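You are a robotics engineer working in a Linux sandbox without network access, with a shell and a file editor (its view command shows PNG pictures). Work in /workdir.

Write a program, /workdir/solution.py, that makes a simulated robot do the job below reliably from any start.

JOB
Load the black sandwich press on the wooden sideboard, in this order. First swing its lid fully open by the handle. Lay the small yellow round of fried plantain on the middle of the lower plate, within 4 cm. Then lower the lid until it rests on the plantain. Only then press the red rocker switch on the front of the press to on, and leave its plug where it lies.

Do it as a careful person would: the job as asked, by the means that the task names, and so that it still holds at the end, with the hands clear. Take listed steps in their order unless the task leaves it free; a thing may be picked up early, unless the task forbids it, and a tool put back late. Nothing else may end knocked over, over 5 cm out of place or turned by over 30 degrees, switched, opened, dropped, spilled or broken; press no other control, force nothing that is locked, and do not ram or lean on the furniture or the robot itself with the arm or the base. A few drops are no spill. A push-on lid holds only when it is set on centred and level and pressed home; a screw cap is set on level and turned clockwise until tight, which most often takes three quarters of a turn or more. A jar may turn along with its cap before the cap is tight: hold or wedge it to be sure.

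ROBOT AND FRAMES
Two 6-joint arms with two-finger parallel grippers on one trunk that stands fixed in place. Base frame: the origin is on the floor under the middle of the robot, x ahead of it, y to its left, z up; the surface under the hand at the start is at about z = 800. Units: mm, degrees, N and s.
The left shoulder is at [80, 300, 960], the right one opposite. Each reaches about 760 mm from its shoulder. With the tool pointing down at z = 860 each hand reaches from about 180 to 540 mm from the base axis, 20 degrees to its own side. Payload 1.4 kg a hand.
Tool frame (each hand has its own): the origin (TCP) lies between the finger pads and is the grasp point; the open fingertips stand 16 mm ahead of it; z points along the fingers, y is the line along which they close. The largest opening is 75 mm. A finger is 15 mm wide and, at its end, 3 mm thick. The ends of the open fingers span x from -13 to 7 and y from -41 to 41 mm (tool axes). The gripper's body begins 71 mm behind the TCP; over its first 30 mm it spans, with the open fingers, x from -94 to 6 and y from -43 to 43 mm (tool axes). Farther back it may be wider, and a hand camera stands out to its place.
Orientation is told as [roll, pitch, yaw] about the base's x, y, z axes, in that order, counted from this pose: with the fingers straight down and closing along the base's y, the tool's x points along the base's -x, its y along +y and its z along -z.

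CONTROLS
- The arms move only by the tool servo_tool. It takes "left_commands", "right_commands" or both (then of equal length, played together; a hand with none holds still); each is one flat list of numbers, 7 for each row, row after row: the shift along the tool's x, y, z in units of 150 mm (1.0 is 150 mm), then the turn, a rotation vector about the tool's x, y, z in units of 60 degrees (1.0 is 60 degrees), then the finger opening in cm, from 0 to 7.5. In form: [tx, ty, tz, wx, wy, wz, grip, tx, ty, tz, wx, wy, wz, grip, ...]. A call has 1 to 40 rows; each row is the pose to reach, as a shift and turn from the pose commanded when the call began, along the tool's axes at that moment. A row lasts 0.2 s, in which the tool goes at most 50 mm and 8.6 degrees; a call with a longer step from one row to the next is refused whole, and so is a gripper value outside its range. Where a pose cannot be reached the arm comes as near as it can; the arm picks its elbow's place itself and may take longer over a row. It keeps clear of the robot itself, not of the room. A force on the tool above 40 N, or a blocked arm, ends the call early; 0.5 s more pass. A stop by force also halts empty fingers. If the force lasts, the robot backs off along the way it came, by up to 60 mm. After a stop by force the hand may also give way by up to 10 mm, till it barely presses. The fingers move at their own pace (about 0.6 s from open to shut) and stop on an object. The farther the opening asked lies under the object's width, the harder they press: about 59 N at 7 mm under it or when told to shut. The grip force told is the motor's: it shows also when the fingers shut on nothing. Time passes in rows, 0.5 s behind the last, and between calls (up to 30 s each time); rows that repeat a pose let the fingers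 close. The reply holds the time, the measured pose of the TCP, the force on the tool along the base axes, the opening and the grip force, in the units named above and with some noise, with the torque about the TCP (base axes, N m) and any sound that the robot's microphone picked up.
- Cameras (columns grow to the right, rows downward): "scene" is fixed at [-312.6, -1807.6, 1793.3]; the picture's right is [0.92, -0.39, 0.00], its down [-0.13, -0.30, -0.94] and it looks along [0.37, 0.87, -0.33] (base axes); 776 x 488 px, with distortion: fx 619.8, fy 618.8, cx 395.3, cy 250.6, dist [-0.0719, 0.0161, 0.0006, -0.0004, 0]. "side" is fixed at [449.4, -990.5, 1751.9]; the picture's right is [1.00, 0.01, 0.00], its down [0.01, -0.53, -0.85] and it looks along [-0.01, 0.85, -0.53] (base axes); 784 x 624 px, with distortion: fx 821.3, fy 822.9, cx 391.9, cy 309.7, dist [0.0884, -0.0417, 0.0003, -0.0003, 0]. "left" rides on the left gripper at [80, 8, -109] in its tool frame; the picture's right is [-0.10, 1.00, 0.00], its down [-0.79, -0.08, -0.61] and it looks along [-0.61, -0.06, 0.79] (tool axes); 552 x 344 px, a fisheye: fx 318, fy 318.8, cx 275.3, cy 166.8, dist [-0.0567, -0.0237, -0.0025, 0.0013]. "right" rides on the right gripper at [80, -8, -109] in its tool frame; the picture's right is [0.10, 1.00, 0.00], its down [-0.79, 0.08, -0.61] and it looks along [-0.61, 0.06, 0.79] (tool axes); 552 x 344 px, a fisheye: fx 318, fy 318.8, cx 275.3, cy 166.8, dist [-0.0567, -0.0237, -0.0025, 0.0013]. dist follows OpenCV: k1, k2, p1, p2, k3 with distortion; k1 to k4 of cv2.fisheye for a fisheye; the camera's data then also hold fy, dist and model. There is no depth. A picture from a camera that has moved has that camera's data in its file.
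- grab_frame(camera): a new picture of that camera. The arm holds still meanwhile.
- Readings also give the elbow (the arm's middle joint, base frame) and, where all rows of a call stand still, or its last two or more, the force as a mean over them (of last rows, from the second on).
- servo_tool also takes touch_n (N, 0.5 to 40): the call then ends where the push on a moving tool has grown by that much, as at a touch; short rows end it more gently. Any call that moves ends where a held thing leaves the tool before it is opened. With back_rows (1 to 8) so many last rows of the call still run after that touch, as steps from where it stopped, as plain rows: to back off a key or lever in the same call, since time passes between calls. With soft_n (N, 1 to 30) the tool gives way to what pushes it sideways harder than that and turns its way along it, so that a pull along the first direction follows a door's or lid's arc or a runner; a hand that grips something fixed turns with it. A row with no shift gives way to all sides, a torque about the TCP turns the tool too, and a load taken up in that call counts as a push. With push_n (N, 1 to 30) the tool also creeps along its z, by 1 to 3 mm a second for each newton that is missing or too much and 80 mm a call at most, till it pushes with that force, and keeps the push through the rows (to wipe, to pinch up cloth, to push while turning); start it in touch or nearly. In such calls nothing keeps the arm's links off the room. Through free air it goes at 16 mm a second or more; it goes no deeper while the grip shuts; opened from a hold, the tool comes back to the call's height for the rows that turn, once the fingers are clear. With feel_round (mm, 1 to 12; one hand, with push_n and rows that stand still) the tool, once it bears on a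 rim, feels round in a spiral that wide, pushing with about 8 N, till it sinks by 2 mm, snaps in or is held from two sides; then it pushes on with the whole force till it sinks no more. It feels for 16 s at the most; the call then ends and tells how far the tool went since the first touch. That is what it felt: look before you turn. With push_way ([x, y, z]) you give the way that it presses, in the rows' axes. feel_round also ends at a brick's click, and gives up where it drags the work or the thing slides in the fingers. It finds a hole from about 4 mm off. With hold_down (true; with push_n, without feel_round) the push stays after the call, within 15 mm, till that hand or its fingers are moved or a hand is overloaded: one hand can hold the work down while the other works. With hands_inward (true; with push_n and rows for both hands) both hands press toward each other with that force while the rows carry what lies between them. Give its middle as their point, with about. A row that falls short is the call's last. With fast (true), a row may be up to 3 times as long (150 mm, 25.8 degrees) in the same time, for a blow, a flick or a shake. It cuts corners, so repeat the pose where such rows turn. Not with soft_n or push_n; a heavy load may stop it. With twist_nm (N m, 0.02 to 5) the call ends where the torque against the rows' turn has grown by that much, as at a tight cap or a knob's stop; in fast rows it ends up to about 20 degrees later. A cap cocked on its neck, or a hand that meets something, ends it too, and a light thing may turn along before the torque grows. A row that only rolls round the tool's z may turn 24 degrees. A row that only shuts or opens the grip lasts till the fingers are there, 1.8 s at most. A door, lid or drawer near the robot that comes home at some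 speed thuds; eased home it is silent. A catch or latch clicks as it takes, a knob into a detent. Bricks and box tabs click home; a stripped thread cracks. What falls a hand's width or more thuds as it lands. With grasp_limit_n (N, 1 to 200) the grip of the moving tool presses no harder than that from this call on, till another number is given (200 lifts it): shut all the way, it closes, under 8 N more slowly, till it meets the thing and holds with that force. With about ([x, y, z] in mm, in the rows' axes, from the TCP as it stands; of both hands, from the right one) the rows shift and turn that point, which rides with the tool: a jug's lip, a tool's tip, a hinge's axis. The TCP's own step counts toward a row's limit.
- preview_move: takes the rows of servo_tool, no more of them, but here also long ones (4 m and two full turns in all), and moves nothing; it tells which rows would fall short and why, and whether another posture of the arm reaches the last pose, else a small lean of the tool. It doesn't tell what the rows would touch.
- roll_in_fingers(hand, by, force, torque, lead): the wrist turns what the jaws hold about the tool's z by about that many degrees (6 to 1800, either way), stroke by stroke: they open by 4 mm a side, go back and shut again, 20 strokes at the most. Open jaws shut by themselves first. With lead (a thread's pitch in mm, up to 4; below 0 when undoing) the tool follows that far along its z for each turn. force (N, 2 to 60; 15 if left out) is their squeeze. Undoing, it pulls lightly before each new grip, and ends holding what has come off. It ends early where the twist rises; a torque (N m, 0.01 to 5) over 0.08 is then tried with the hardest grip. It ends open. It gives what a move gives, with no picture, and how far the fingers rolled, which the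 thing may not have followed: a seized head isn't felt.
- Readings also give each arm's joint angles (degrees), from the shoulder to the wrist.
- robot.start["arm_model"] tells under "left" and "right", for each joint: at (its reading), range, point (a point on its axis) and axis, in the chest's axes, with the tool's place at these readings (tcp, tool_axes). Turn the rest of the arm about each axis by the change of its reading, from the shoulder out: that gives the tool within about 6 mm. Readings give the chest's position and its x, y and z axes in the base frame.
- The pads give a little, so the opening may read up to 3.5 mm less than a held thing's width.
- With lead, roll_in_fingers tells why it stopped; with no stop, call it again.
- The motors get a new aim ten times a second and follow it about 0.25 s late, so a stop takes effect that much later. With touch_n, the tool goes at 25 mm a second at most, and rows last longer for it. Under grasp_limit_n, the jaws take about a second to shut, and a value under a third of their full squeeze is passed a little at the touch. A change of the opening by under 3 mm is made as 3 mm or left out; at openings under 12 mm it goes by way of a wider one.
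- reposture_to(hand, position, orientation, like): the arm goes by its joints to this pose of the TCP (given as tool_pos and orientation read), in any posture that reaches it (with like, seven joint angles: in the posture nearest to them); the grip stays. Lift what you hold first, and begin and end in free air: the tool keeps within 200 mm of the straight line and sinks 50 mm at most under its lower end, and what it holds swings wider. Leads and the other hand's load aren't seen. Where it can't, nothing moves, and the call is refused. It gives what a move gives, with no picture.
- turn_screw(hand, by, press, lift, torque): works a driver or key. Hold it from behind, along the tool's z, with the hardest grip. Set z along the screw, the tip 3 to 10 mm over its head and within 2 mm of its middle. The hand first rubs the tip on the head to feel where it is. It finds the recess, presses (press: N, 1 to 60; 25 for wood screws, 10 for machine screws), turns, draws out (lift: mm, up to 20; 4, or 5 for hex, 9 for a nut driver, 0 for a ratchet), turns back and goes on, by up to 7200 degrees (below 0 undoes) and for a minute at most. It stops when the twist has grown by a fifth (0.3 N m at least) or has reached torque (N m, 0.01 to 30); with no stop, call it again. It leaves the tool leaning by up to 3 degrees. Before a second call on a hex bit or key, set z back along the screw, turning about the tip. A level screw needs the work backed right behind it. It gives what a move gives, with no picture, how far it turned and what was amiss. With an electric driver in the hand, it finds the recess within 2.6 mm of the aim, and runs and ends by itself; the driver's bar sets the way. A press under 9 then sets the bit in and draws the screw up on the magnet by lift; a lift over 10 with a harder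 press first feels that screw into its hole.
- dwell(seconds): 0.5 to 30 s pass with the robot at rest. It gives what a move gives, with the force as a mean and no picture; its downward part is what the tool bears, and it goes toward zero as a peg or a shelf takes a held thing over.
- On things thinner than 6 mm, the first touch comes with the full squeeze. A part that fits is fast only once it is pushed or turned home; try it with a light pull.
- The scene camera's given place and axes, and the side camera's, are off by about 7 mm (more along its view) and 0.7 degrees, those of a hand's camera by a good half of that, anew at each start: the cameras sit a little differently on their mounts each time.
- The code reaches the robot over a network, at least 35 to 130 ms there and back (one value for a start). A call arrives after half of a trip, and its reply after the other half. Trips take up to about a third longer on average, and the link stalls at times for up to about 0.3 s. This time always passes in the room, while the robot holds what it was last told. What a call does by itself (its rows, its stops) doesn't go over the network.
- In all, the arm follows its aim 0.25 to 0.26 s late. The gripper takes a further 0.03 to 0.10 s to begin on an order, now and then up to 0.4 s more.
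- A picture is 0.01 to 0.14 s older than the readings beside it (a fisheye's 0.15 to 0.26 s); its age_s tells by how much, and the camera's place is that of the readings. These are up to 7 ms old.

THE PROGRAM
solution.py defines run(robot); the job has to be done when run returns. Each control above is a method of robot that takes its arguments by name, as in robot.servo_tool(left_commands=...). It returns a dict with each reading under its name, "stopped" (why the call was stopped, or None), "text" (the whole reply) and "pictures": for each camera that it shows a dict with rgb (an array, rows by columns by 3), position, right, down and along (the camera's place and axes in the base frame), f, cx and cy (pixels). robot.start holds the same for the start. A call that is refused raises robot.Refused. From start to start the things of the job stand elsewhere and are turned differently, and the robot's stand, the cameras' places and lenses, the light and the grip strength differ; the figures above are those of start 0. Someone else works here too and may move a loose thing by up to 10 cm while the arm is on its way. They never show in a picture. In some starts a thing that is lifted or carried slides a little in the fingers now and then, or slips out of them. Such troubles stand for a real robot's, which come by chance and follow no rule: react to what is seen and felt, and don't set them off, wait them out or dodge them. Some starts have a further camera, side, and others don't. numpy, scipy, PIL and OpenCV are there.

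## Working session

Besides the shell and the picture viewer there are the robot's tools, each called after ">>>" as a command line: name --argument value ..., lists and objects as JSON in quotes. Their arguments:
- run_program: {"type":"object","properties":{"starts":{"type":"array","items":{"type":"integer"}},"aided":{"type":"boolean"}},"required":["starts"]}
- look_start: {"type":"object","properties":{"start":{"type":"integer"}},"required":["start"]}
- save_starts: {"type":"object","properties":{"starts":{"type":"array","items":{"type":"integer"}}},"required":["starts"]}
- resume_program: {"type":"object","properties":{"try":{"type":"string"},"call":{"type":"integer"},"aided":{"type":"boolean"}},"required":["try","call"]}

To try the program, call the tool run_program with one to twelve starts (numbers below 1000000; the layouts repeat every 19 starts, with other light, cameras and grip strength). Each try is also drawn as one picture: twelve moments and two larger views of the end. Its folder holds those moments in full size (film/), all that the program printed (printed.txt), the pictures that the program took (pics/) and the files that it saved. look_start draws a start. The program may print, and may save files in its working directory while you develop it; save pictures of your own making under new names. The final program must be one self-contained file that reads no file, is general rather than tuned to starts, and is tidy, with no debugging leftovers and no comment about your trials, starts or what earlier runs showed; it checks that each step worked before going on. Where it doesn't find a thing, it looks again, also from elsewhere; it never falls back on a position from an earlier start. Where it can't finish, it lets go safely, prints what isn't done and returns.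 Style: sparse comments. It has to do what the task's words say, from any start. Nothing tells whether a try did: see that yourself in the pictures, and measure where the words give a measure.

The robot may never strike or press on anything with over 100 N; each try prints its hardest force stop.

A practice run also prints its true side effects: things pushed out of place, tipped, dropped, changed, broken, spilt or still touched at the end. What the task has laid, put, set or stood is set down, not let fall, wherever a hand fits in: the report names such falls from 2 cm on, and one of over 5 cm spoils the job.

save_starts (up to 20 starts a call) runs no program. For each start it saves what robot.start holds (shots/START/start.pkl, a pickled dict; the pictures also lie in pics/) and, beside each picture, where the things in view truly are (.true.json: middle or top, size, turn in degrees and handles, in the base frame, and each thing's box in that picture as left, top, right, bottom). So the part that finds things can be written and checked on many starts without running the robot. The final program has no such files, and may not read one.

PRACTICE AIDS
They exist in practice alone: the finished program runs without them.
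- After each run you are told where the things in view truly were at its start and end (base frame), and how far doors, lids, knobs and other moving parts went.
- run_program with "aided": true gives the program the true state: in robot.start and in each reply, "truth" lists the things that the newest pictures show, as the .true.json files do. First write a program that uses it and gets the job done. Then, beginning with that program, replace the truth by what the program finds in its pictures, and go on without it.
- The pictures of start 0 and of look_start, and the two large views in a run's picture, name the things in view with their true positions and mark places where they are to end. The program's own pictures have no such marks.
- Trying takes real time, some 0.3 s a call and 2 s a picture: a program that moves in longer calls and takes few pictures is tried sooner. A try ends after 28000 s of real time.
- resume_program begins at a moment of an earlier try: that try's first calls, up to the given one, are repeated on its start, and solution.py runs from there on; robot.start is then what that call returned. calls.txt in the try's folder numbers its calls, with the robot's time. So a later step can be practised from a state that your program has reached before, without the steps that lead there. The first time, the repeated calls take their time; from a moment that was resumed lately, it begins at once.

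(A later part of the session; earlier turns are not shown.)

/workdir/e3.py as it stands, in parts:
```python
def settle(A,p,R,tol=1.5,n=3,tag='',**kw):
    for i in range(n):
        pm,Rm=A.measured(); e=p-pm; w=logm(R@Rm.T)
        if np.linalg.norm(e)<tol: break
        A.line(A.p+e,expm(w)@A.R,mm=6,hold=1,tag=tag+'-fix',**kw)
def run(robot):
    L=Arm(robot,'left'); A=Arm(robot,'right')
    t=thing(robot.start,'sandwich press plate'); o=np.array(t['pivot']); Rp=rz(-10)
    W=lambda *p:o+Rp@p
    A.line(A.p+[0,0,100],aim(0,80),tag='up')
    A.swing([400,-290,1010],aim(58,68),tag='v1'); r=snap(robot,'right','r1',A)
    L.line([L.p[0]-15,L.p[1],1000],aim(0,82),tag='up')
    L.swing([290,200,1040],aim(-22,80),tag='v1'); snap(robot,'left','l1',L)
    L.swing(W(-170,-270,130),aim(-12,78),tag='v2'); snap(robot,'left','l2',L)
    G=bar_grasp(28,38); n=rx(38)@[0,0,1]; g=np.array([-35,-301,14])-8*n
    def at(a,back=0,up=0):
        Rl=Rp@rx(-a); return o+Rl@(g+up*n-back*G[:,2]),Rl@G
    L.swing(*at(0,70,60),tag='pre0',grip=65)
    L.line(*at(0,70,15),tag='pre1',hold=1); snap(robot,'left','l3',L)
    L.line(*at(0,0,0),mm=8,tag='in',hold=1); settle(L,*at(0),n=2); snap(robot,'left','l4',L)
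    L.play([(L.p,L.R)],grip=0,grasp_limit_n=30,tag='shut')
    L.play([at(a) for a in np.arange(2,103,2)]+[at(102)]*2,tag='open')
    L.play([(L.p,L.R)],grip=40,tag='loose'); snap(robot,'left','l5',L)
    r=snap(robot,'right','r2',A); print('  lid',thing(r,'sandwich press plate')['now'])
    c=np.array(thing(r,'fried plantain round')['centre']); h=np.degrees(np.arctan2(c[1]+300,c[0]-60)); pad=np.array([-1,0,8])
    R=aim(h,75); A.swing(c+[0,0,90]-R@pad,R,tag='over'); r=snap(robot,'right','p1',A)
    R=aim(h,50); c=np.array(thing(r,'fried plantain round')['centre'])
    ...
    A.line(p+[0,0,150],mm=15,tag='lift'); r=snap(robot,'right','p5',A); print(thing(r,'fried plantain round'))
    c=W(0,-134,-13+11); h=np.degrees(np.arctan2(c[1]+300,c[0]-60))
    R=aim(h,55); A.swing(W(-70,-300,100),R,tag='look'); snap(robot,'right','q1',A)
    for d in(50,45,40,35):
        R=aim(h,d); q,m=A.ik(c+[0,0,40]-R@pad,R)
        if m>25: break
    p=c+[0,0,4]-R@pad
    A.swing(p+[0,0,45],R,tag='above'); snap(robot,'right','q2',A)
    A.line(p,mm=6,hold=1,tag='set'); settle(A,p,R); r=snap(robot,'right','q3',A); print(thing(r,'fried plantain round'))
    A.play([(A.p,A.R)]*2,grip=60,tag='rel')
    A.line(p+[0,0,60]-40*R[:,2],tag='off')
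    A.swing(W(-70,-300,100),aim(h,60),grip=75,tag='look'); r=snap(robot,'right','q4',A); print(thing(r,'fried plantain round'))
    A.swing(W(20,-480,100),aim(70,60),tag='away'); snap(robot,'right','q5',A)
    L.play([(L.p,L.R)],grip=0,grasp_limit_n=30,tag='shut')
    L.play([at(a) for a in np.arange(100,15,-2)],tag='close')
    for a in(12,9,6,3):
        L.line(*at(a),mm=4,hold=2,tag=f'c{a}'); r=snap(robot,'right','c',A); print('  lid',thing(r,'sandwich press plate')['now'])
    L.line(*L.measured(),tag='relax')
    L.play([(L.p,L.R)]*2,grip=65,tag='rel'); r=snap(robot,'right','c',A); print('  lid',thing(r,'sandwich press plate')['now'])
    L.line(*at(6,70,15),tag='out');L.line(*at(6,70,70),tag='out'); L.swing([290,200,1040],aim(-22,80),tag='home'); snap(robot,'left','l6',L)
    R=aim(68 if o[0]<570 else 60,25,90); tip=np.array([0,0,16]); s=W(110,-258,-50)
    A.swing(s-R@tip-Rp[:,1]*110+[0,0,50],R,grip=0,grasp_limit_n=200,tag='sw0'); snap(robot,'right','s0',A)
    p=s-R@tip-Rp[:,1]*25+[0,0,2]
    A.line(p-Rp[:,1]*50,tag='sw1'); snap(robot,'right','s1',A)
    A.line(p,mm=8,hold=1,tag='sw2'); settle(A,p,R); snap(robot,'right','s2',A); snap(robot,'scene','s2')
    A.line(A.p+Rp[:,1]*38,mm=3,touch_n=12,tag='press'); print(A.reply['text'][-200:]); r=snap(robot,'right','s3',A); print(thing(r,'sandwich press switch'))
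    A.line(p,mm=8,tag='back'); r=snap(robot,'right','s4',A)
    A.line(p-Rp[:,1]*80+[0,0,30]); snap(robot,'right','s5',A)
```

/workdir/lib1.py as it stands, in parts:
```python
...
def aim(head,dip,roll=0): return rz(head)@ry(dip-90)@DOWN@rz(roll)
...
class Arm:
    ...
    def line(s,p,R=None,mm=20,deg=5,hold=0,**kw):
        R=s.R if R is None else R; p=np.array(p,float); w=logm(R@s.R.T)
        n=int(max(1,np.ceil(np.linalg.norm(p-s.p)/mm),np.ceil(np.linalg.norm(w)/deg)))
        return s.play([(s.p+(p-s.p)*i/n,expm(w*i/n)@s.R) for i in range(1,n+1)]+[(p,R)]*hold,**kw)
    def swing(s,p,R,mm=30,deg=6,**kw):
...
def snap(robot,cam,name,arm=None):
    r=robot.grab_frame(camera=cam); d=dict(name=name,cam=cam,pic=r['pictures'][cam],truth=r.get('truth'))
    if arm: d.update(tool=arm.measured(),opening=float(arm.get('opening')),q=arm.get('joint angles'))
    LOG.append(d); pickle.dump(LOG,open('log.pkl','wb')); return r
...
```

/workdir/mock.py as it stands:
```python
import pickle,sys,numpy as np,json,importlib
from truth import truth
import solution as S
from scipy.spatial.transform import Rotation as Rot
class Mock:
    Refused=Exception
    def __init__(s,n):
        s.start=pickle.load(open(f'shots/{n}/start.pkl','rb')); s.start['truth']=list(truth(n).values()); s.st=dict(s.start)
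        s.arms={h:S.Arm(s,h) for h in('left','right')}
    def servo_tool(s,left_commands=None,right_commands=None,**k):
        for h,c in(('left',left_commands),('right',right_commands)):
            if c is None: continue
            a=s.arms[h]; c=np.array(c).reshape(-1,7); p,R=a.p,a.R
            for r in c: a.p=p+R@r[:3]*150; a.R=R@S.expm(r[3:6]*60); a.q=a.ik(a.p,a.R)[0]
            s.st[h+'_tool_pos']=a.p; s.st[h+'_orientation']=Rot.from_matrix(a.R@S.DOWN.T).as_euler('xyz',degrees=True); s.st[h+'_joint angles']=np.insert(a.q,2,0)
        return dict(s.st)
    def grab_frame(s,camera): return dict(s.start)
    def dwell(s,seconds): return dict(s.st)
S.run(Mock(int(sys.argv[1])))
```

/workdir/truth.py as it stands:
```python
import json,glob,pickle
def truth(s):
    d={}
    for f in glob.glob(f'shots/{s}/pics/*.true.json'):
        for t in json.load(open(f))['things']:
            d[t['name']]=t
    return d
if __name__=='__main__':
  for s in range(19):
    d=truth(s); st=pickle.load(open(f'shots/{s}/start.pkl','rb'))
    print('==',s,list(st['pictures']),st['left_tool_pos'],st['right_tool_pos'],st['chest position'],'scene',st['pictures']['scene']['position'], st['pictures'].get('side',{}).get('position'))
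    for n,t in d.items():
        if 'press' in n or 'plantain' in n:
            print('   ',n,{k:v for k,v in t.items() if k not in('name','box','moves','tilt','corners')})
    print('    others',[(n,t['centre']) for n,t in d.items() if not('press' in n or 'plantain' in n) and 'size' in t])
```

View /tmp/a.png

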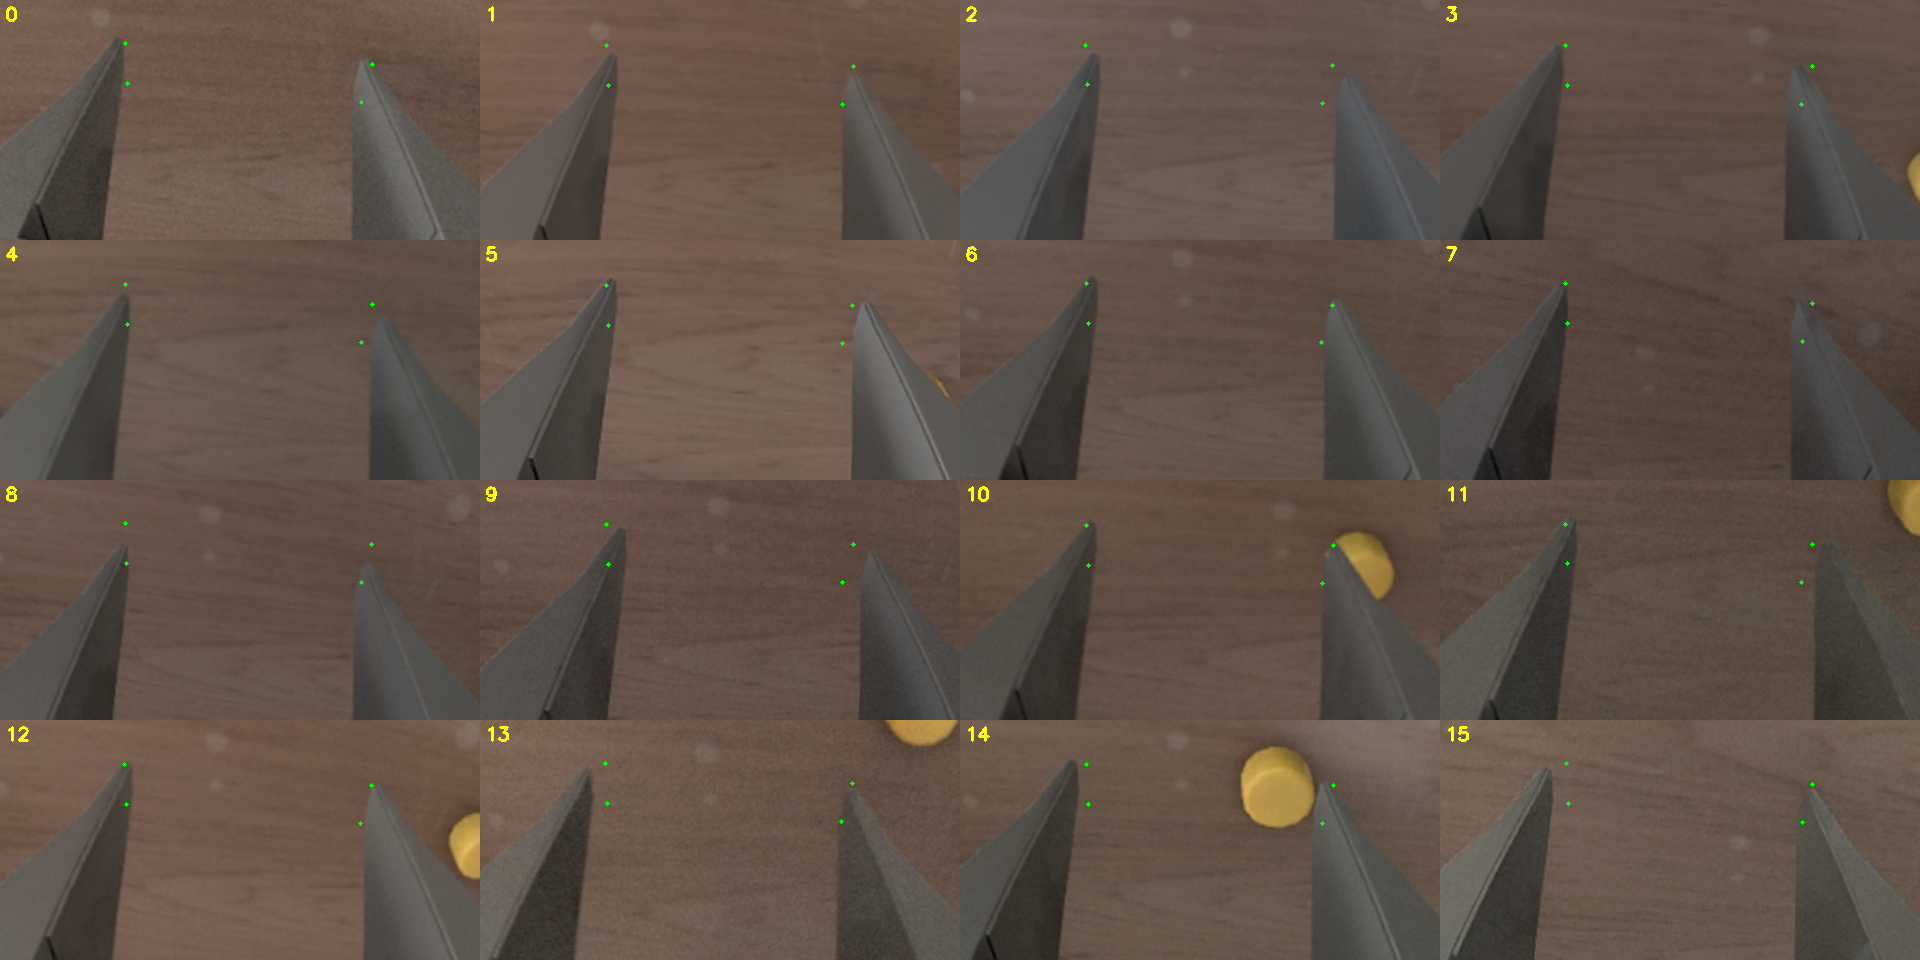

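```bash
cd /workdir; python3 - <<'E'
s=open('e3.py').read()
s=s.replace("A.swing([400,-290,1010],aim(58,68),tag='v1'); r=snap(robot,'right','r1',A)","A.swing([400,-320,1030],aim(58,54),tag='v1'); r=snap(robot,'right','r1',A)")
s=s.replace("L.swing([290,200,1040],aim(-22,80),tag='v1'); snap(robot,'left','l1',L)","L.swing([320,180,1080],aim(-22,60),tag='v1'); snap(robot,'left','l1',L)")
s=s.replace("L.swing(W(-170,-270,130),aim(-12,78),tag='v2')","L.swing(W(-150,-260,140),aim(-12,70),tag='v2')")
s=s.replace("L.line(*at(0,70,15),tag='pre1',hold=1)","L.line(*at(0,60,0),tag='pre1',hold=1)")
s=s.replace("A.line(p,mm=6,hold=1,tag='set'); settle(A,p,R);","A.line(p,mm=6,hold=1,tag='set');")
s=s.replace("for a in(12,9,6,3):","for a in(9,3):")
s=s.replace("R=aim(68 if o[0]<570 else 60,25,90)","R=aim(72 if o[0]<570 else 60,25,90)")
s=s.replace("A.swing(W(20,-480,100),aim(70,60),tag='away')","A.swing(W(20,-480,110),aim(70,52),tag='away')")
i=s.index("    A.line(A.p+Rp[:,1]*38"); j=s.index("    A.line(p-Rp[:,1]*80+[0,0,30])")
s=s[:i]+"    A.line(A.p+Rp[:,1]*12,mm=4,hold=1,tag='sw3'); snap(robot,'right','s3',A)\n"+s[j:]+"    print('\\n'*1500)\n"
open('e5.py','w').write(s)
E
cat lib1.py e5.py > solution.py; for s in 15 18 7 16 4 0; do python3 mock.py $s 2>&1 | grep -E "^(sw2|solution|Short)|Error" | sed 's/dp.*q \[/q [/' | cut -c1-150; done
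```

```text
sw2 r t 0.0 p [648.9  -9.4 829.8] q [14 73 52 -2 49 66]
sw2 r t 0.0 p [ 551.7 -110.6  829.8] q [ 4 56 84  1 33 43]
sw2 r t 0.0 p [648.9 -59.4 829.8] q [ 9 71 57 -1 45 62]
sw2 r t 0.0 p [601.7 -10.6 829.8] q [14 70 58  4 40 56]
sw2 r t 0.0 p [551.7 -60.6 829.8] q [10 57 84 -6 37 51]
sw2 r t 0.0 p [ 601.7 -110.6  829.8] q [ 3 67 61 13 32 43]
```

>>> run_program --starts '[15,18,7,16,4]' --aided true

```text
start 15: the program ran to its end; ended at 106 s after 72 calls; force stops 0; side effects: none; picture: runs/009_start15/film.png
truly, at the start (base frame, mm): sandwich press plate middle [572.0, 163.0, 893.0], turned to -0.0 degrees (shut 0.0, open 100.0); fried plantain round middle [535.0, -167.0, 811.0], turned 1.0 degrees; sandwich press switch middle [661.0, 31.0, 828.0], turned to -7.0 degrees (shut -7.0, open 7.0); sandwich press plug middle [479.0, 370.0, 821.0], turned -90.0 degrees; sandwich press cord middle [503.0, 344.0, 837.0]; lantern switch middle [536.0, 480.0, 835.0], turned to -0.0 degrees (shut 0.0, open 44.0); sandwich press middle [576.0, 185.0, 834.0], turned -10.0 degrees; coin middle [444.0, -604.0, 811.0], turned 129.0 degrees; lantern bail middle [554.0, 480.0, 978.0], turned to 0.1 degrees (shut -80.0, open 80.0); trinket dish middle [460.0, -620.0, 812.0], turned 90.0 degrees; door key middle [460.0, -620.0, 812.0], turned 120.0 degrees; radio volume knob middle [596.0, -568.0, 856.0], turned to 0.0 degrees (shut 0.0, open 270.0); radio middle [652.0, -521.0, 896.0], turned -95.0 degrees; coin middle [482.0, -620.0, 809.0], turned 170.0 degrees; storm lantern middle [600.0, 480.0, 897.0], turned -90.0 degrees; coin middle [448.0, -640.0, 809.0], turned 90.0 degrees
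truly, at the end (base frame, mm): sandwich press plate middle [568.0, 161.0, 906.0], turned to 5.3 degrees (shut 0.0, open 100.0); fried plantain round middle [574.0, 165.0, 869.0], turned 26.0 degrees; second sandwich press plate top [569.0, 164.0, 858.0], turned -13.0 degrees; sandwich press switch middle [650.0, 23.0, 828.0], turned to -7.0 degrees (shut -7.0, open 7.0); top sideboard drawer middle [514.0, 0.0, 630.0], slid to 0.0 (shut 0.0, open 308.0); sandwich press middle [572.0, 181.0, 834.0], turned -13.0 degrees; sandwich press cord middle [506.0, 342.0, 839.0]; sandwich press plug middle [480.0, 370.0, 821.0], turned -90.0 degrees; lantern bail middle [554.0, 480.0, 978.0], turned to 0.1 degrees (shut -80.0, open 80.0); lantern switch middle [536.0, 480.0, 835.0], turned to -0.0 degrees (shut 0.0, open 44.0); storm lantern middle [600.0, 480.0, 897.0], turned -90.0 degrees; radio middle [652.0, -521.0, 896.0], turned -95.0 degrees
truly, parts that move: sandwich press plate turns from 0 (shut) to 100 (open) degrees: -0 at the start, -0 to 100 on the way, 5.3 at the end; sandwich press switch turns from -7 (shut) to 7 (open) degrees: -7 at the start, -7 to -7 on the way, -7 at the end; lantern switch turns from 0 (shut) to 44 (open) degrees: -0 at the start, -0 to -0 on the way, -0 at the end; lantern bail turns from -80 (shut) to 80 (open) degrees: 0.1 at the start, 0.1 to 0.1 on the way, 0.1 at the end; radio volume knob turns from 0 (shut) to 270 (open) degrees: 0 at the start, 0 to 0 on the way, 0 at the end; radio tuning knob turns from 0 (shut) to 270 (open) degrees: 0 at the start, 0 to 0 on the way, 0 at the end; top sideboard drawer slides from 0 (shut) to 308 (open) mm: 0 at the start, 0 to 0 on the way, 0 at the end
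-6.    7.1 -15. ] dR [ 1.1 -1.4 -2.3] F [-0.6  0.6 -1.8] op 65.4 0.0 q [ 56  24  98   7 144  -3]
home l t 92.6 p [ 289.4  209.5 1028.1] dp [ -0.6   9.5 -11.9] dR [ 0.7 -2.5 -2.6] F [-0.4  0.2 -0.6] op 65.4 0.0 q [23 -6 98 76 91 -2]
sw0 r t 96.9 p [635.9 -92.1 885.9] dp [1.7 1.  8.1] dR [-0.4 -0.9  0.1] F [-9.7 -0.2  1.7] op 0.0 42.4 q [ 6 60 66  3 43 59]
sw1 r t 98.3 p [638.9 -60.2 834.4] dp [-1.4 -1.6  4.6] dR [0.1 0.  0.4] F [ 2.3 -1.6  0.2] op 0.0 42.2 q [ 9 68 62 -3 45 62]
sw2 r t 100.6 p [650.2 -11.7 838.5] dp [ 1.3 -2.3  8.7] dR [ 0.3 -0.9  0.2] F [-7.9 -2.7  1.4] op 0.0 42.3 q [14 72 53 -2 49 66]
-fix r t 101.8 p [649.2  -8.5 828.9] dp [ 1.5 -1.5  7.9] dR [ 0.3 -0.9  0.1] F [-7.1 -2.2  1.5] op 0.0 42.3 q [14 74 52 -2 50 66]
sw3 r t 103.5 p [650.7   3.4 828.2] dp [ 0.9 -1.4  7.2] dR [ 0.3 -0.7  0.1] F [-7.1 -2.   2.5] op 0.0 42.3 q [15 75 49 -1 50 67]
 r t 105.4 p [636.  -86.8 849.7] dp [  1.    1.3 -10.1] dR [-0.2  0.5 -0.2] F [12.2  1.1 -4.4] op 0.0 42.1 q [ 6 64 65  1 44 60]

start 18: the program ran to its end; ended at 108 s after 71 calls; force stops 0; side effects: none; picture: runs/009_start18/film.png
truly, at the start (base frame, mm): sandwich press plate middle [472.0, 63.0, 893.0], turned to -0.0 degrees (shut 0.0, open 100.0); fried plantain round middle [374.0, -207.0, 811.0], turned 55.0 degrees; sandwich press switch middle [561.0, -69.0, 828.0], turned to -7.0 degrees (shut -7.0, open 7.0); sandwich press plug middle [379.0, 270.0, 821.0], turned -90.0 degrees; sandwich press cord middle [403.0, 244.0, 837.0]; lantern switch middle [436.0, 380.0, 835.0], turned to -0.0 degrees (shut 0.0, open 44.0); lantern bail middle [454.0, 380.0, 978.0], turned to 0.1 degrees (shut -80.0, open 80.0); storm lantern middle [500.0, 380.0, 897.0], turned -90.0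 degrees; sandwich press middle [476.0, 85.0, 834.0], turned -10.0 degrees; top sideboard drawer middle [414.0, -100.0, 630.0], slid to 0.0 (shut 0.0, open 308.0); storm lantern cord middle [642.0, 285.0, 845.0]; radio middle [552.0, -621.0, 896.0], turned -95.0 degrees; radio volume knob middle [496.0, -668.0, 856.0], turned to 0.0 degrees (shut 0.0, open 270.0); storm lantern plug middle [688.0, 250.0, 1000.0], turned -90.0 degrees; radio tuning knob middle [492.0, -715.0, 856.0], turned to 0.0 degrees (shut 0.0, open 270.0); trinket dish middle [360.0, -720.0, 812.0], turned 90.0 degrees
truly, at the end (base frame, mm): sandwich press plate middle [473.0, 65.0, 905.0], turned to 5.0 degrees (shut 0.0, open 100.0); fried plantain round middle [477.0, 62.0, 869.0], turned 80.0 degrees; second sandwich press plate top [473.0, 69.0, 858.0], turned -10.0 degrees; sandwich press switch middle [561.0, -68.0, 828.0], turned to -7.0 degrees (shut -7.0, open 7.0); sandwich press cord middle [403.0, 245.0, 837.0]; sandwich press plug middle [379.0, 270.0, 821.0], turned -90.0 degrees; lantern bail middle [454.0, 380.0, 978.0], turned to 0.1 degrees (shut -80.0, open 80.0); top sideboard drawer middle [414.0, -100.0, 630.0], slid to 0.0 (shut 0.0, open 308.0); sandwich press middle [476.0, 86.0, 834.0], turned -10.0 degrees; lantern switch middle [436.0, 380.0, 835.0], turned to -0.0 degrees (shut 0.0, open 44.0); storm lantern middle [500.0, 380.0, 897.0], turned -90.0 degrees; storm lantern plug middle [688.0, 250.0, 1000.0], turned -90.0 degrees; storm lantern cord middle [642.0, 285.0, 845.0]; radio middle [552.0, -621.0, 896.0], turned -95.0 degrees
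truly, parts that move: sandwich press plate turns from 0 (shut) to 100 (open) degrees: -0 at the start, -0 to 100 on the way, 5 at the end; sandwich press switch turns from -7 (shut) to 7 (open) degrees: -7 at the start, -7 to -7 on the way, -7 at the end; lantern switch turns from 0 (shut) to 44 (open) degrees: -0 at the start, -0 to -0 on the way, -0 at the end; lantern bail turns from -80 (shut) to 80 (open) degrees: 0.1 at the start, 0.1 to 0.1 on the way, 0.1 at the end; top sideboard drawer slides from 0 (shut) to 308 (open) mm: 0 at the start, 0 to 0 on the way, 0 at the end; radio volume knob turns from 0 (shut) to 270 (open) degrees: 0 at the start, 0 to 0 on the way, 0 at the end; radio tuning knob turns from 0 (shut) to 270 (open) degrees: 0 at the start, 0 to 0 on the way, 0 at the end; middle sideboard drawer slides from 0 (shut) to 308 (open) mm: 0 at the start, 0 to 0 on the way, 0 at the end
1] dR [-0.4 -0.1  0.1] F [-8.3  3.2  0.9] op 0.0 40.9 q [-6 49 82 26 28 26]
sw1 r t 98.5 p [ 544.8 -162.4  837.7] dp [ 1.8 -2.6  7.9] dR [ 0.1 -0.9  0.2] F [ 0.9 -1.   1.5] op 0.0 41.0 q [-2 54 84 11 29 33]
sw2 r t 100.9 p [ 552.2 -112.5  837.4] dp [ 0.5 -1.9  7.6] dR [ 0.2 -0.8  0.3] F [-0.8 -1.   1.3] op 0.0 41.3 q [ 4 55 84  2 32 43]
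-fix r t 102.2 p [ 553.  -110.8  831.3] dp [ 1.8 -2.1  9.2] dR [ 0.3 -1.3  0.1] F [-0.9 -1.   1.6] op 0.0 41.0 q [ 4 56 84  0 33 44]
-fix r t 103.2 p [ 551.  -110.5  828. ] dp [ 1.1 -2.   7.4] dR [ 0.3 -0.8 -0.2] F [-2.5 -0.8  1.7] op 0.0 40.8 q [ 4 56 84  1 33 44]
-fix r t 104.2 p [ 551.1 -110.3  827.9] dp [ 0.5 -1.7  5.6] dR [-0.  -0.4 -0.2] F [-3.5  0.9  1.1] op 0.0 40.9 q [ 4 56 84  2 33 43]
sw3 r t 106.2 p [551.1 -98.9 827.5] dp [-1.6 -2.1  5.2] dR [ 0.  -0.2  0.3] F [-3.8 -1.5  1.4] op 0.0 41.0 q [ 5 57 83  1 33 45]
 r t 108.2 p [ 533.4 -187.8  848.8] dp [ -4.4   1.6 -11. ] dR [-0.5  1.5 -0.2] F [-0.4  0.9 -2.7] op 0.0 41.1 q [-5 53 82 23 29 27]

start 7: the program ran to its end; ended at 107 s after 74 calls; force stops 0; side effects: none; picture: runs/009_start7/film.png
truly, at the start (base frame, mm): sandwich press plate middle [572.0, 113.0, 893.0], turned to -0.0 degrees (shut 0.0, open 100.0); fried plantain round middle [481.0, -203.0, 811.0], turned -162.0 degrees; sandwich press switch middle [661.0, -19.0, 828.0], turned to -7.0 degrees (shut -7.0, open 7.0); sandwich press plug middle [479.0, 320.0, 821.0], turned -90.0 degrees; sandwich press cord middle [503.0, 294.0, 837.0]; lantern switch middle [536.0, 430.0, 835.0], turned to -0.0 degrees (shut 0.0, open 44.0); lantern bail middle [554.0, 430.0, 978.0], turned to 0.1 degrees (shut -80.0, open 80.0); storm lantern middle [600.0, 430.0, 897.0], turned -90.0 degrees; sandwich press middle [576.0, 135.0, 834.0], turned -10.0 degrees; coin middle [444.0, -654.0, 811.0], turned 129.0 degrees; radio middle [652.0, -571.0, 896.0], turned -95.0 degrees; top sideboard drawer middle [514.0, -50.0, 630.0], slid to 0.0 (shut 0.0, open 308.0); radio volume knob middle [596.0, -618.0, 856.0], turned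 to 0.0 degrees (shut 0.0, open 270.0); trinket dish middle [460.0, -670.0, 812.0], turned 90.0 degrees; door key middle [460.0, -670.0, 812.0], turned 120.0 degrees; coin middle [482.0, -670.0, 809.0], turned 170.0 degrees
truly, at the end (base frame, mm): sandwich press plate middle [572.0, 113.0, 893.0], turned to -0.0 degrees (shut 0.0, open 100.0); fried plantain round middle [481.0, -203.0, 811.0], turned -162.0 degrees; sandwich press switch middle [661.0, -19.0, 828.0], turned to -7.0 degrees (shut -7.0, open 7.0); top sideboard drawer middle [514.0, -50.0, 630.0], slid to 0.0 (shut 0.0, open 308.0); sandwich press middle [576.0, 135.0, 834.0], turned -10.0 degrees; sandwich press plug middle [479.0, 320.0, 821.0], turned -90.0 degrees; sandwich press cord middle [503.0, 294.0, 837.0]; lantern bail middle [554.0, 430.0, 978.0], turned to 0.1 degrees (shut -80.0, open 80.0); lantern switch middle [536.0, 430.0, 835.0], turned to -0.0 degrees (shut 0.0, open 44.0); storm lantern middle [600.0, 430.0, 897.0], turned -90.0 degrees; radio middle [652.0, -571.0, 896.0], turned -95.0 degrees
truly, parts that move: sandwich press plate turns from 0 (shut) to 100 (open) degrees: -0 at the start, -0 to 100 on the way, -0 at the end; sandwich press switch turns from -7 (shut) to 7 (open) degrees: -7 at the start, -7 to -7 on the way, -7 at the end; lantern switch turns from 0 (shut) to 44 (open) degrees: -0 at the start, -0 to -0 on the way, -0 at the end; lantern bail turns from -80 (shut) to 80 (open) degrees: 0.1 at the start, 0.1 to 0.1 on the way, 0.1 at the end; top sideboard drawer slides from 0 (shut) to 308 (open) mm: 0 at the start, 0 to 0 on the way, 0 at the end; radio volume knob turns from 0 (shut) to 270 (open) degrees: 0 at the start, 0 to 0 on the way, 0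 at the end; radio tuning knob turns from 0 (shut) to 270 (open) degrees: 0 at the start, 0 to 0 on the way, 0 at the end; middle sideboard drawer slides from 0 (shut) to 308 (open) mm: 0 at the start, 0 to 0 on the way, 0 at the end
885.8] dp [1.1 0.9 8. ] dR [-0.4 -0.9 -0.2] F [2.  0.3 2.1] op 0.0 38.3 q [ 1 59 66  7 39 54]
sw1 r t 98.3 p [ 637.6 -109.3  835.6] dp [-2.7 -0.7  5.8] dR [ 0.1 -0.   0.2] F [-7.9 -0.9  1.9] op 0.0 38.5 q [ 4 66 65 -1 41 58]
sw2 r t 100.6 p [649.7 -60.2 836.9] dp [ 0.8 -0.8  7.1] dR [ 0.3 -1.   0.1] F [-7.5 -1.6  1.9] op 0.0 38.8 q [ 9 70 58 -2 45 62]
-fix r t 101.8 p [650.4 -58.9 830.6] dp [ 2.2 -0.4  8. ] dR [ 0.3 -0.9  0. ] F [1.7 0.6 0.8] op 0.0 38.4 q [ 9 71 57 -1 45 63]
-fix r t 102.7 p [648.2 -59.3 826.5] dp [ 1.5 -0.3  4.7] dR [ 0.3 -0.3 -0.1] F [ 2.9  0.  -0.1] op 0.0 38.6 q [ 9 71 57 -1 45 63]
-fix r t 103.7 p [648.  -59.9 825.8] dp [ 0.6 -0.9  0.8] dR [ 0.2  0.1 -0.1] F [-2.5 -0.8  1.7] op 0.0 38.6 q [ 9 71 57 -1 45 62]
sw3 r t 105.4 p [650.9 -48.7 833.5] dp [ 1.4 -1.5  8.5] dR [ 0.4 -0.9  0.2] F [-7.8 -0.8  3.1] op 0.0 38.7 q [10 71 56 -1 46 63]
 r t 107.2 p [ 635.7 -137.9  851.9] dp [ 0.7  0.2 -7.9] dR [-0.1  0.6 -0.5] F [12.6  0.  -4. ] op 0.0 38.6 q [ 1 63 65  5 40 55]

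start 16: the program ran to its end; ended at 100 s after 71 calls; force stops 0; side effects: none; picture: runs/009_start16/film.png
truly, at the start (base frame, mm): sandwich press plate middle [522.0, 163.0, 893.0], turned to -0.0 degrees (shut 0.0, open 100.0); fried plantain round middle [341.0, -146.0, 811.0], turned 19.0 degrees; sandwich press switch middle [611.0, 31.0, 828.0], turned to -7.0 degrees (shut -7.0, open 7.0); sandwich press plug middle [429.0, 370.0, 821.0], turned -90.0 degrees; sandwich press cord middle [453.0, 344.0, 837.0]; lantern switch middle [486.0, 480.0, 835.0], turned to -0.0 degrees (shut 0.0, open 44.0); sandwich press middle [526.0, 185.0, 834.0], turned -10.0 degrees; lantern bail middle [504.0, 480.0, 978.0], turned to 0.1 degrees (shut -80.0, open 80.0); storm lantern middle [550.0, 480.0, 897.0], turned -90.0 degrees; radio middle [602.0, -521.0, 896.0], turned -95.0 degrees; radio volume knob middle [546.0, -568.0, 856.0], turned to 0.0 degrees (shut 0.0, open 270.0); coin middle [394.0, -604.0, 811.0], turned 129.0 degrees; trinket dish middle [410.0, -620.0, 812.0], turned 90.0 degrees; door key middle [410.0, -620.0, 812.0], turned 120.0 degrees; coin middle [432.0, -620.0, 809.0], turned 170.0 degrees; radio tuning knob middle [542.0, -615.0, 856.0], turned to 0.0 degrees (shut 0.0, open 270.0)
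truly, at the end (base frame, mm): sandwich press plate middle [523.0, 165.0, 906.0], turned to 5.5 degrees (shut 0.0, open 100.0); fried plantain round middle [520.0, 175.0, 869.0], turned 36.0 degrees; second sandwich press plate top [523.0, 169.0, 858.0], turned -10.0 degrees; sandwich press switch middle [611.0, 32.0, 828.0], turned to -7.0 degrees (shut -7.0, open 7.0); top sideboard drawer middle [464.0, 0.0, 630.0], slid to 0.0 (shut 0.0, open 308.0); sandwich press middle [526.0, 186.0, 834.0], turned -10.0 degrees; sandwich press cord middle [453.0, 344.0, 837.0]; sandwich press plug middle [429.0, 370.0, 821.0], turned -90.0 degrees; lantern bail middle [504.0, 480.0, 978.0], turned to 0.1 degrees (shut -80.0, open 80.0); lantern switch middle [486.0, 480.0, 835.0], turned to -0.0 degrees (shut 0.0, open 44.0); storm lantern middle [550.0, 480.0, 897.0], turned -90.0 degrees; radio middle [602.0, -521.0, 896.0], turned -95.0 degrees
truly, parts that move: sandwich press plate turns from 0 (shut) to 100 (open) degrees: -0 at the start, -0 to 100 on the way, 5.5 at the end; sandwich press switch turns from -7 (shut) to 7 (open) degrees: -7 at the start, -7 to -7 on the way, -7 at the end; lantern switch turns from 0 (shut) to 44 (open) degrees: -0 at the start, -0 to -0 on the way, -0 at the end; lantern bail turns from -80 (shut) to 80 (open) degrees: 0.1 at the start, 0.1 to 0.1 on the way, 0.1 at the end; radio volume knob turns from 0 (shut) to 270 (open) degrees: 0 at the start, 0 to 0 on the way, 0 at the end; radio tuning knob turns from 0 (shut) to 270 (open) degrees: 0 at the start, 0 to 0 on the way, 0 at the end; top sideboard drawer slides from 0 (shut) to 308 (open) mm: 0 at the start, 0 to 0 on the way, 0 at the end; middle sideboard drawer slides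 from 0 (shut) to 308 (open) mm: 0 at the start, 0 to 0 on the way, 0 at the end
.  879.5] dp [-1.9  0.3  1.7] dR [-0.8 -0.2  0.2] F [-7.5  0.4  0.8] op 0.0 39.1 q [ 6 57 68 15 34 45]
sw1 r t 91.2 p [592.  -61.1 835.3] dp [-1.  -1.3  5.5] dR [ 0.2 -0.4  0.3] F [-0.6 -1.   1.6] op 0.0 38.8 q [ 9 64 67  5 36 50]
sw2 r t 93.4 p [599.9 -12.3 835.2] dp [-1.8 -1.7  5.4] dR [ 0.2 -0.2  0.3] F [-6.1 -1.6  1.7] op 0.0 38.9 q [14 68 59  4 39 55]
-fix r t 94.4 p [601.7 -11.4 827.8] dp [-1.8 -2.5  3.5] dR [ 0.2 -0.2  0.5] F [-12.1  -3.3   3.3] op 0.0 39.1 q [14 70 58  4 39 56]
-fix r t 95.3 p [603.4 -10.  828.5] dp [-0.1 -1.9  2.2] dR [ 0.1 -0.4  0.4] F [-10.5  -2.4   2.6] op 0.0 38.5 q [14 70 58  4 40 56]
-fix r t 96.3 p [601.8 -10.4 825.7] dp [-0.  -1.7 -1.8] dR [-0.1 -0.2  0.1] F [3. 0. 0.] op 0.0 38.3 q [14 70 58  3 40 56]
sw3 r t 98.0 p [604.    1.7 834.6] dp [ 0.1 -1.4  7.1] dR [ 0.3 -0.9  0.4] F [-6.7 -1.1  2.2] op 0.0 39.1 q [15 70 56  3 40 57]
 r t 99.6 p [588.8 -88.6 850.2] dp [ 1.   0.8 -9.6] dR [-0.4  0.4 -0.3] F [10.5  0.7 -2.7] op 0.0 38.7 q [ 6 61 68 10 35 47]

start 4: the program ran to its end; ended at 102 s after 70 calls; force stops 0; side effects: none; picture: runs/009_start4/film.png
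truly, at the start (base frame, mm): sandwich press plate middle [472.0, 113.0, 893.0], turned to -0.0 degrees (shut 0.0, open 100.0); fried plantain round middle [442.0, -94.0, 811.0], turned 82.0 degrees; sandwich press switch middle [561.0, -19.0, 828.0], turned to -7.0 degrees (shut -7.0, open 7.0); sandwich press plug middle [379.0, 320.0, 821.0], turned -90.0 degrees; sandwich press cord middle [403.0, 294.0, 837.0]; lantern switch middle [436.0, 430.0, 835.0], turned to -0.0 degrees (shut 0.0, open 44.0); lantern bail middle [454.0, 430.0, 978.0], turned to 0.1 degrees (shut -80.0, open 80.0); storm lantern middle [500.0, 430.0, 897.0], turned -90.0 degrees; sandwich press middle [476.0, 135.0, 834.0], turned -10.0 degrees; radio middle [552.0, -571.0, 896.0], turned -95.0 degrees; radio volume knob middle [496.0, -618.0, 856.0], turned to 0.0 degrees (shut 0.0, open 270.0); storm lantern cord middle [642.0, 335.0, 845.0]; top sideboard drawer middle [414.0, -50.0, 630.0], slid to 0.0 (shut 0.0, open 308.0); coin middle [382.0, -670.0, 809.0], turned 170.0 degrees; radio tuning knob middle [492.0, -665.0, 856.0], turned to 0.0 degrees (shut 0.0, open 270.0); trinket dish middle [360.0, -670.0, 812.0], turned 90.0 degrees
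truly, at the end (base frame, mm): sandwich press plate middle [473.0, 115.0, 905.0], turned to 5.1 degrees (shut 0.0, open 100.0); fried plantain round middle [473.0, 116.0, 869.0], turned 99.0 degrees; second sandwich press plate top [473.0, 119.0, 858.0], turned -10.0 degrees; sandwich press switch middle [560.0, -19.0, 828.0], turned to -7.0 degrees (shut -7.0, open 7.0); sandwich press cord middle [403.0, 294.0, 837.0]; sandwich press plug middle [379.0, 320.0, 821.0], turned -90.0 degrees; top sideboard drawer middle [414.0, -50.0, 630.0], slid to 0.0 (shut 0.0, open 308.0); lantern bail middle [454.0, 430.0, 978.0], turned to 0.1 degrees (shut -80.0, open 80.0); sandwich press middle [476.0, 135.0, 834.0], turned -10.0 degrees; lantern switch middle [436.0, 430.0, 835.0], turned to -0.0 degrees (shut 0.0, open 44.0); storm lantern middle [500.0, 430.0, 897.0], turned -90.0 degrees; storm lantern plug middle [688.0, 300.0, 1000.0], turned -90.0 degrees; storm lantern cord middle [642.0, 335.0, 845.0]; radio middle [552.0, -571.0, 896.0], turned -95.0 degrees
truly, parts that move: sandwich press plate turns from 0 (shut) to 100 (open) degrees: -0 at the start, -0 to 100 on the way, 5.1 at the end; sandwich press switch turns from -7 (shut) to 7 (open) degrees: -7 at the start, -7 to -7 on the way, -7 at the end; lantern switch turns from 0 (shut) to 44 (open) degrees: -0 at the start, -0 to -0 on the way, -0 at the end; lantern bail turns from -80 (shut) to 80 (open) degrees: 0.1 at the start, 0.1 to 0.1 on the way, 0.1 at the end; radio volume knob turns from 0 (shut) to 270 (open) degrees: 0 at the start, 0 to 0 on the way, 0 at the end; top sideboard drawer slides from 0 (shut) to 308 (open) mm: 0 at the start, 0 to 0 on the way, 0 at the end; radio tuning knob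 turns from 0 (shut) to 270 (open) degrees: 0 at the start, 0 to 0 on the way, 0 at the end
2] dR [-1.4 -3.4 -1.9] F [ 0.3  3.7 -1.4] op 65.3 0.0 q [ 72  24  96  25 155  19]
home l t 89.2 p [ 287.2  212.8 1014.7] dp [ -2.8  12.8 -25.3] dR [-1.3 -4.1 -1.9] F [ 4.9 -1.8  3.7] op 65.3 0.1 q [ 21  -9 104  71  90  -3]
sw0 r t 93.6 p [ 535.5 -144.1  881. ] dp [-1.4  0.2  3.2] dR [-0.5 -0.3 -0.1] F [-7.9  1.4  2.3] op 0.0 42.4 q [ 0 46 88 13 31 37]
sw1 r t 94.9 p [ 543.  -111.3  836.6] dp [-0.  -1.5  6.8] dR [ 0.3 -0.7  0.2] F [-1.2 -1.1  1.6] op 0.0 42.2 q [ 4 54 88 -1 32 43]
sw2 r t 97.1 p [551.2 -62.  834.8] dp [-0.5 -1.4  5. ] dR [ 0.2 -0.1  0.2] F [-4.9 -1.7  1.8] op 0.0 41.9 q [ 9 56 84 -5 36 51]
-fix r t 98.1 p [551.1 -61.4 829.1] dp [-1.1 -2.2  4.4] dR [ 0.4 -0.1  0.4] F [-3.5 -1.7  1.4] op 0.0 42.0 q [10 57 84 -6 36 51]
sw3 r t 99.9 p [553.2 -48.5 829.6] dp [-1.1 -1.1  4.9] dR [ 0.4 -0.2  0.4] F [-2.9 -0.6  1.3] op 0.0 42.5 q [11 58 83 -7 37 53]
 r t 101.5 p [ 539.9 -138.   852.6] dp [ 2.1  1.4 -7.2] dR [-0.3  0.4 -0.1] F [ 1.3  1.7 -2. ] op 0.0 42.3 q [ 1 51 87  8 31 39]
```

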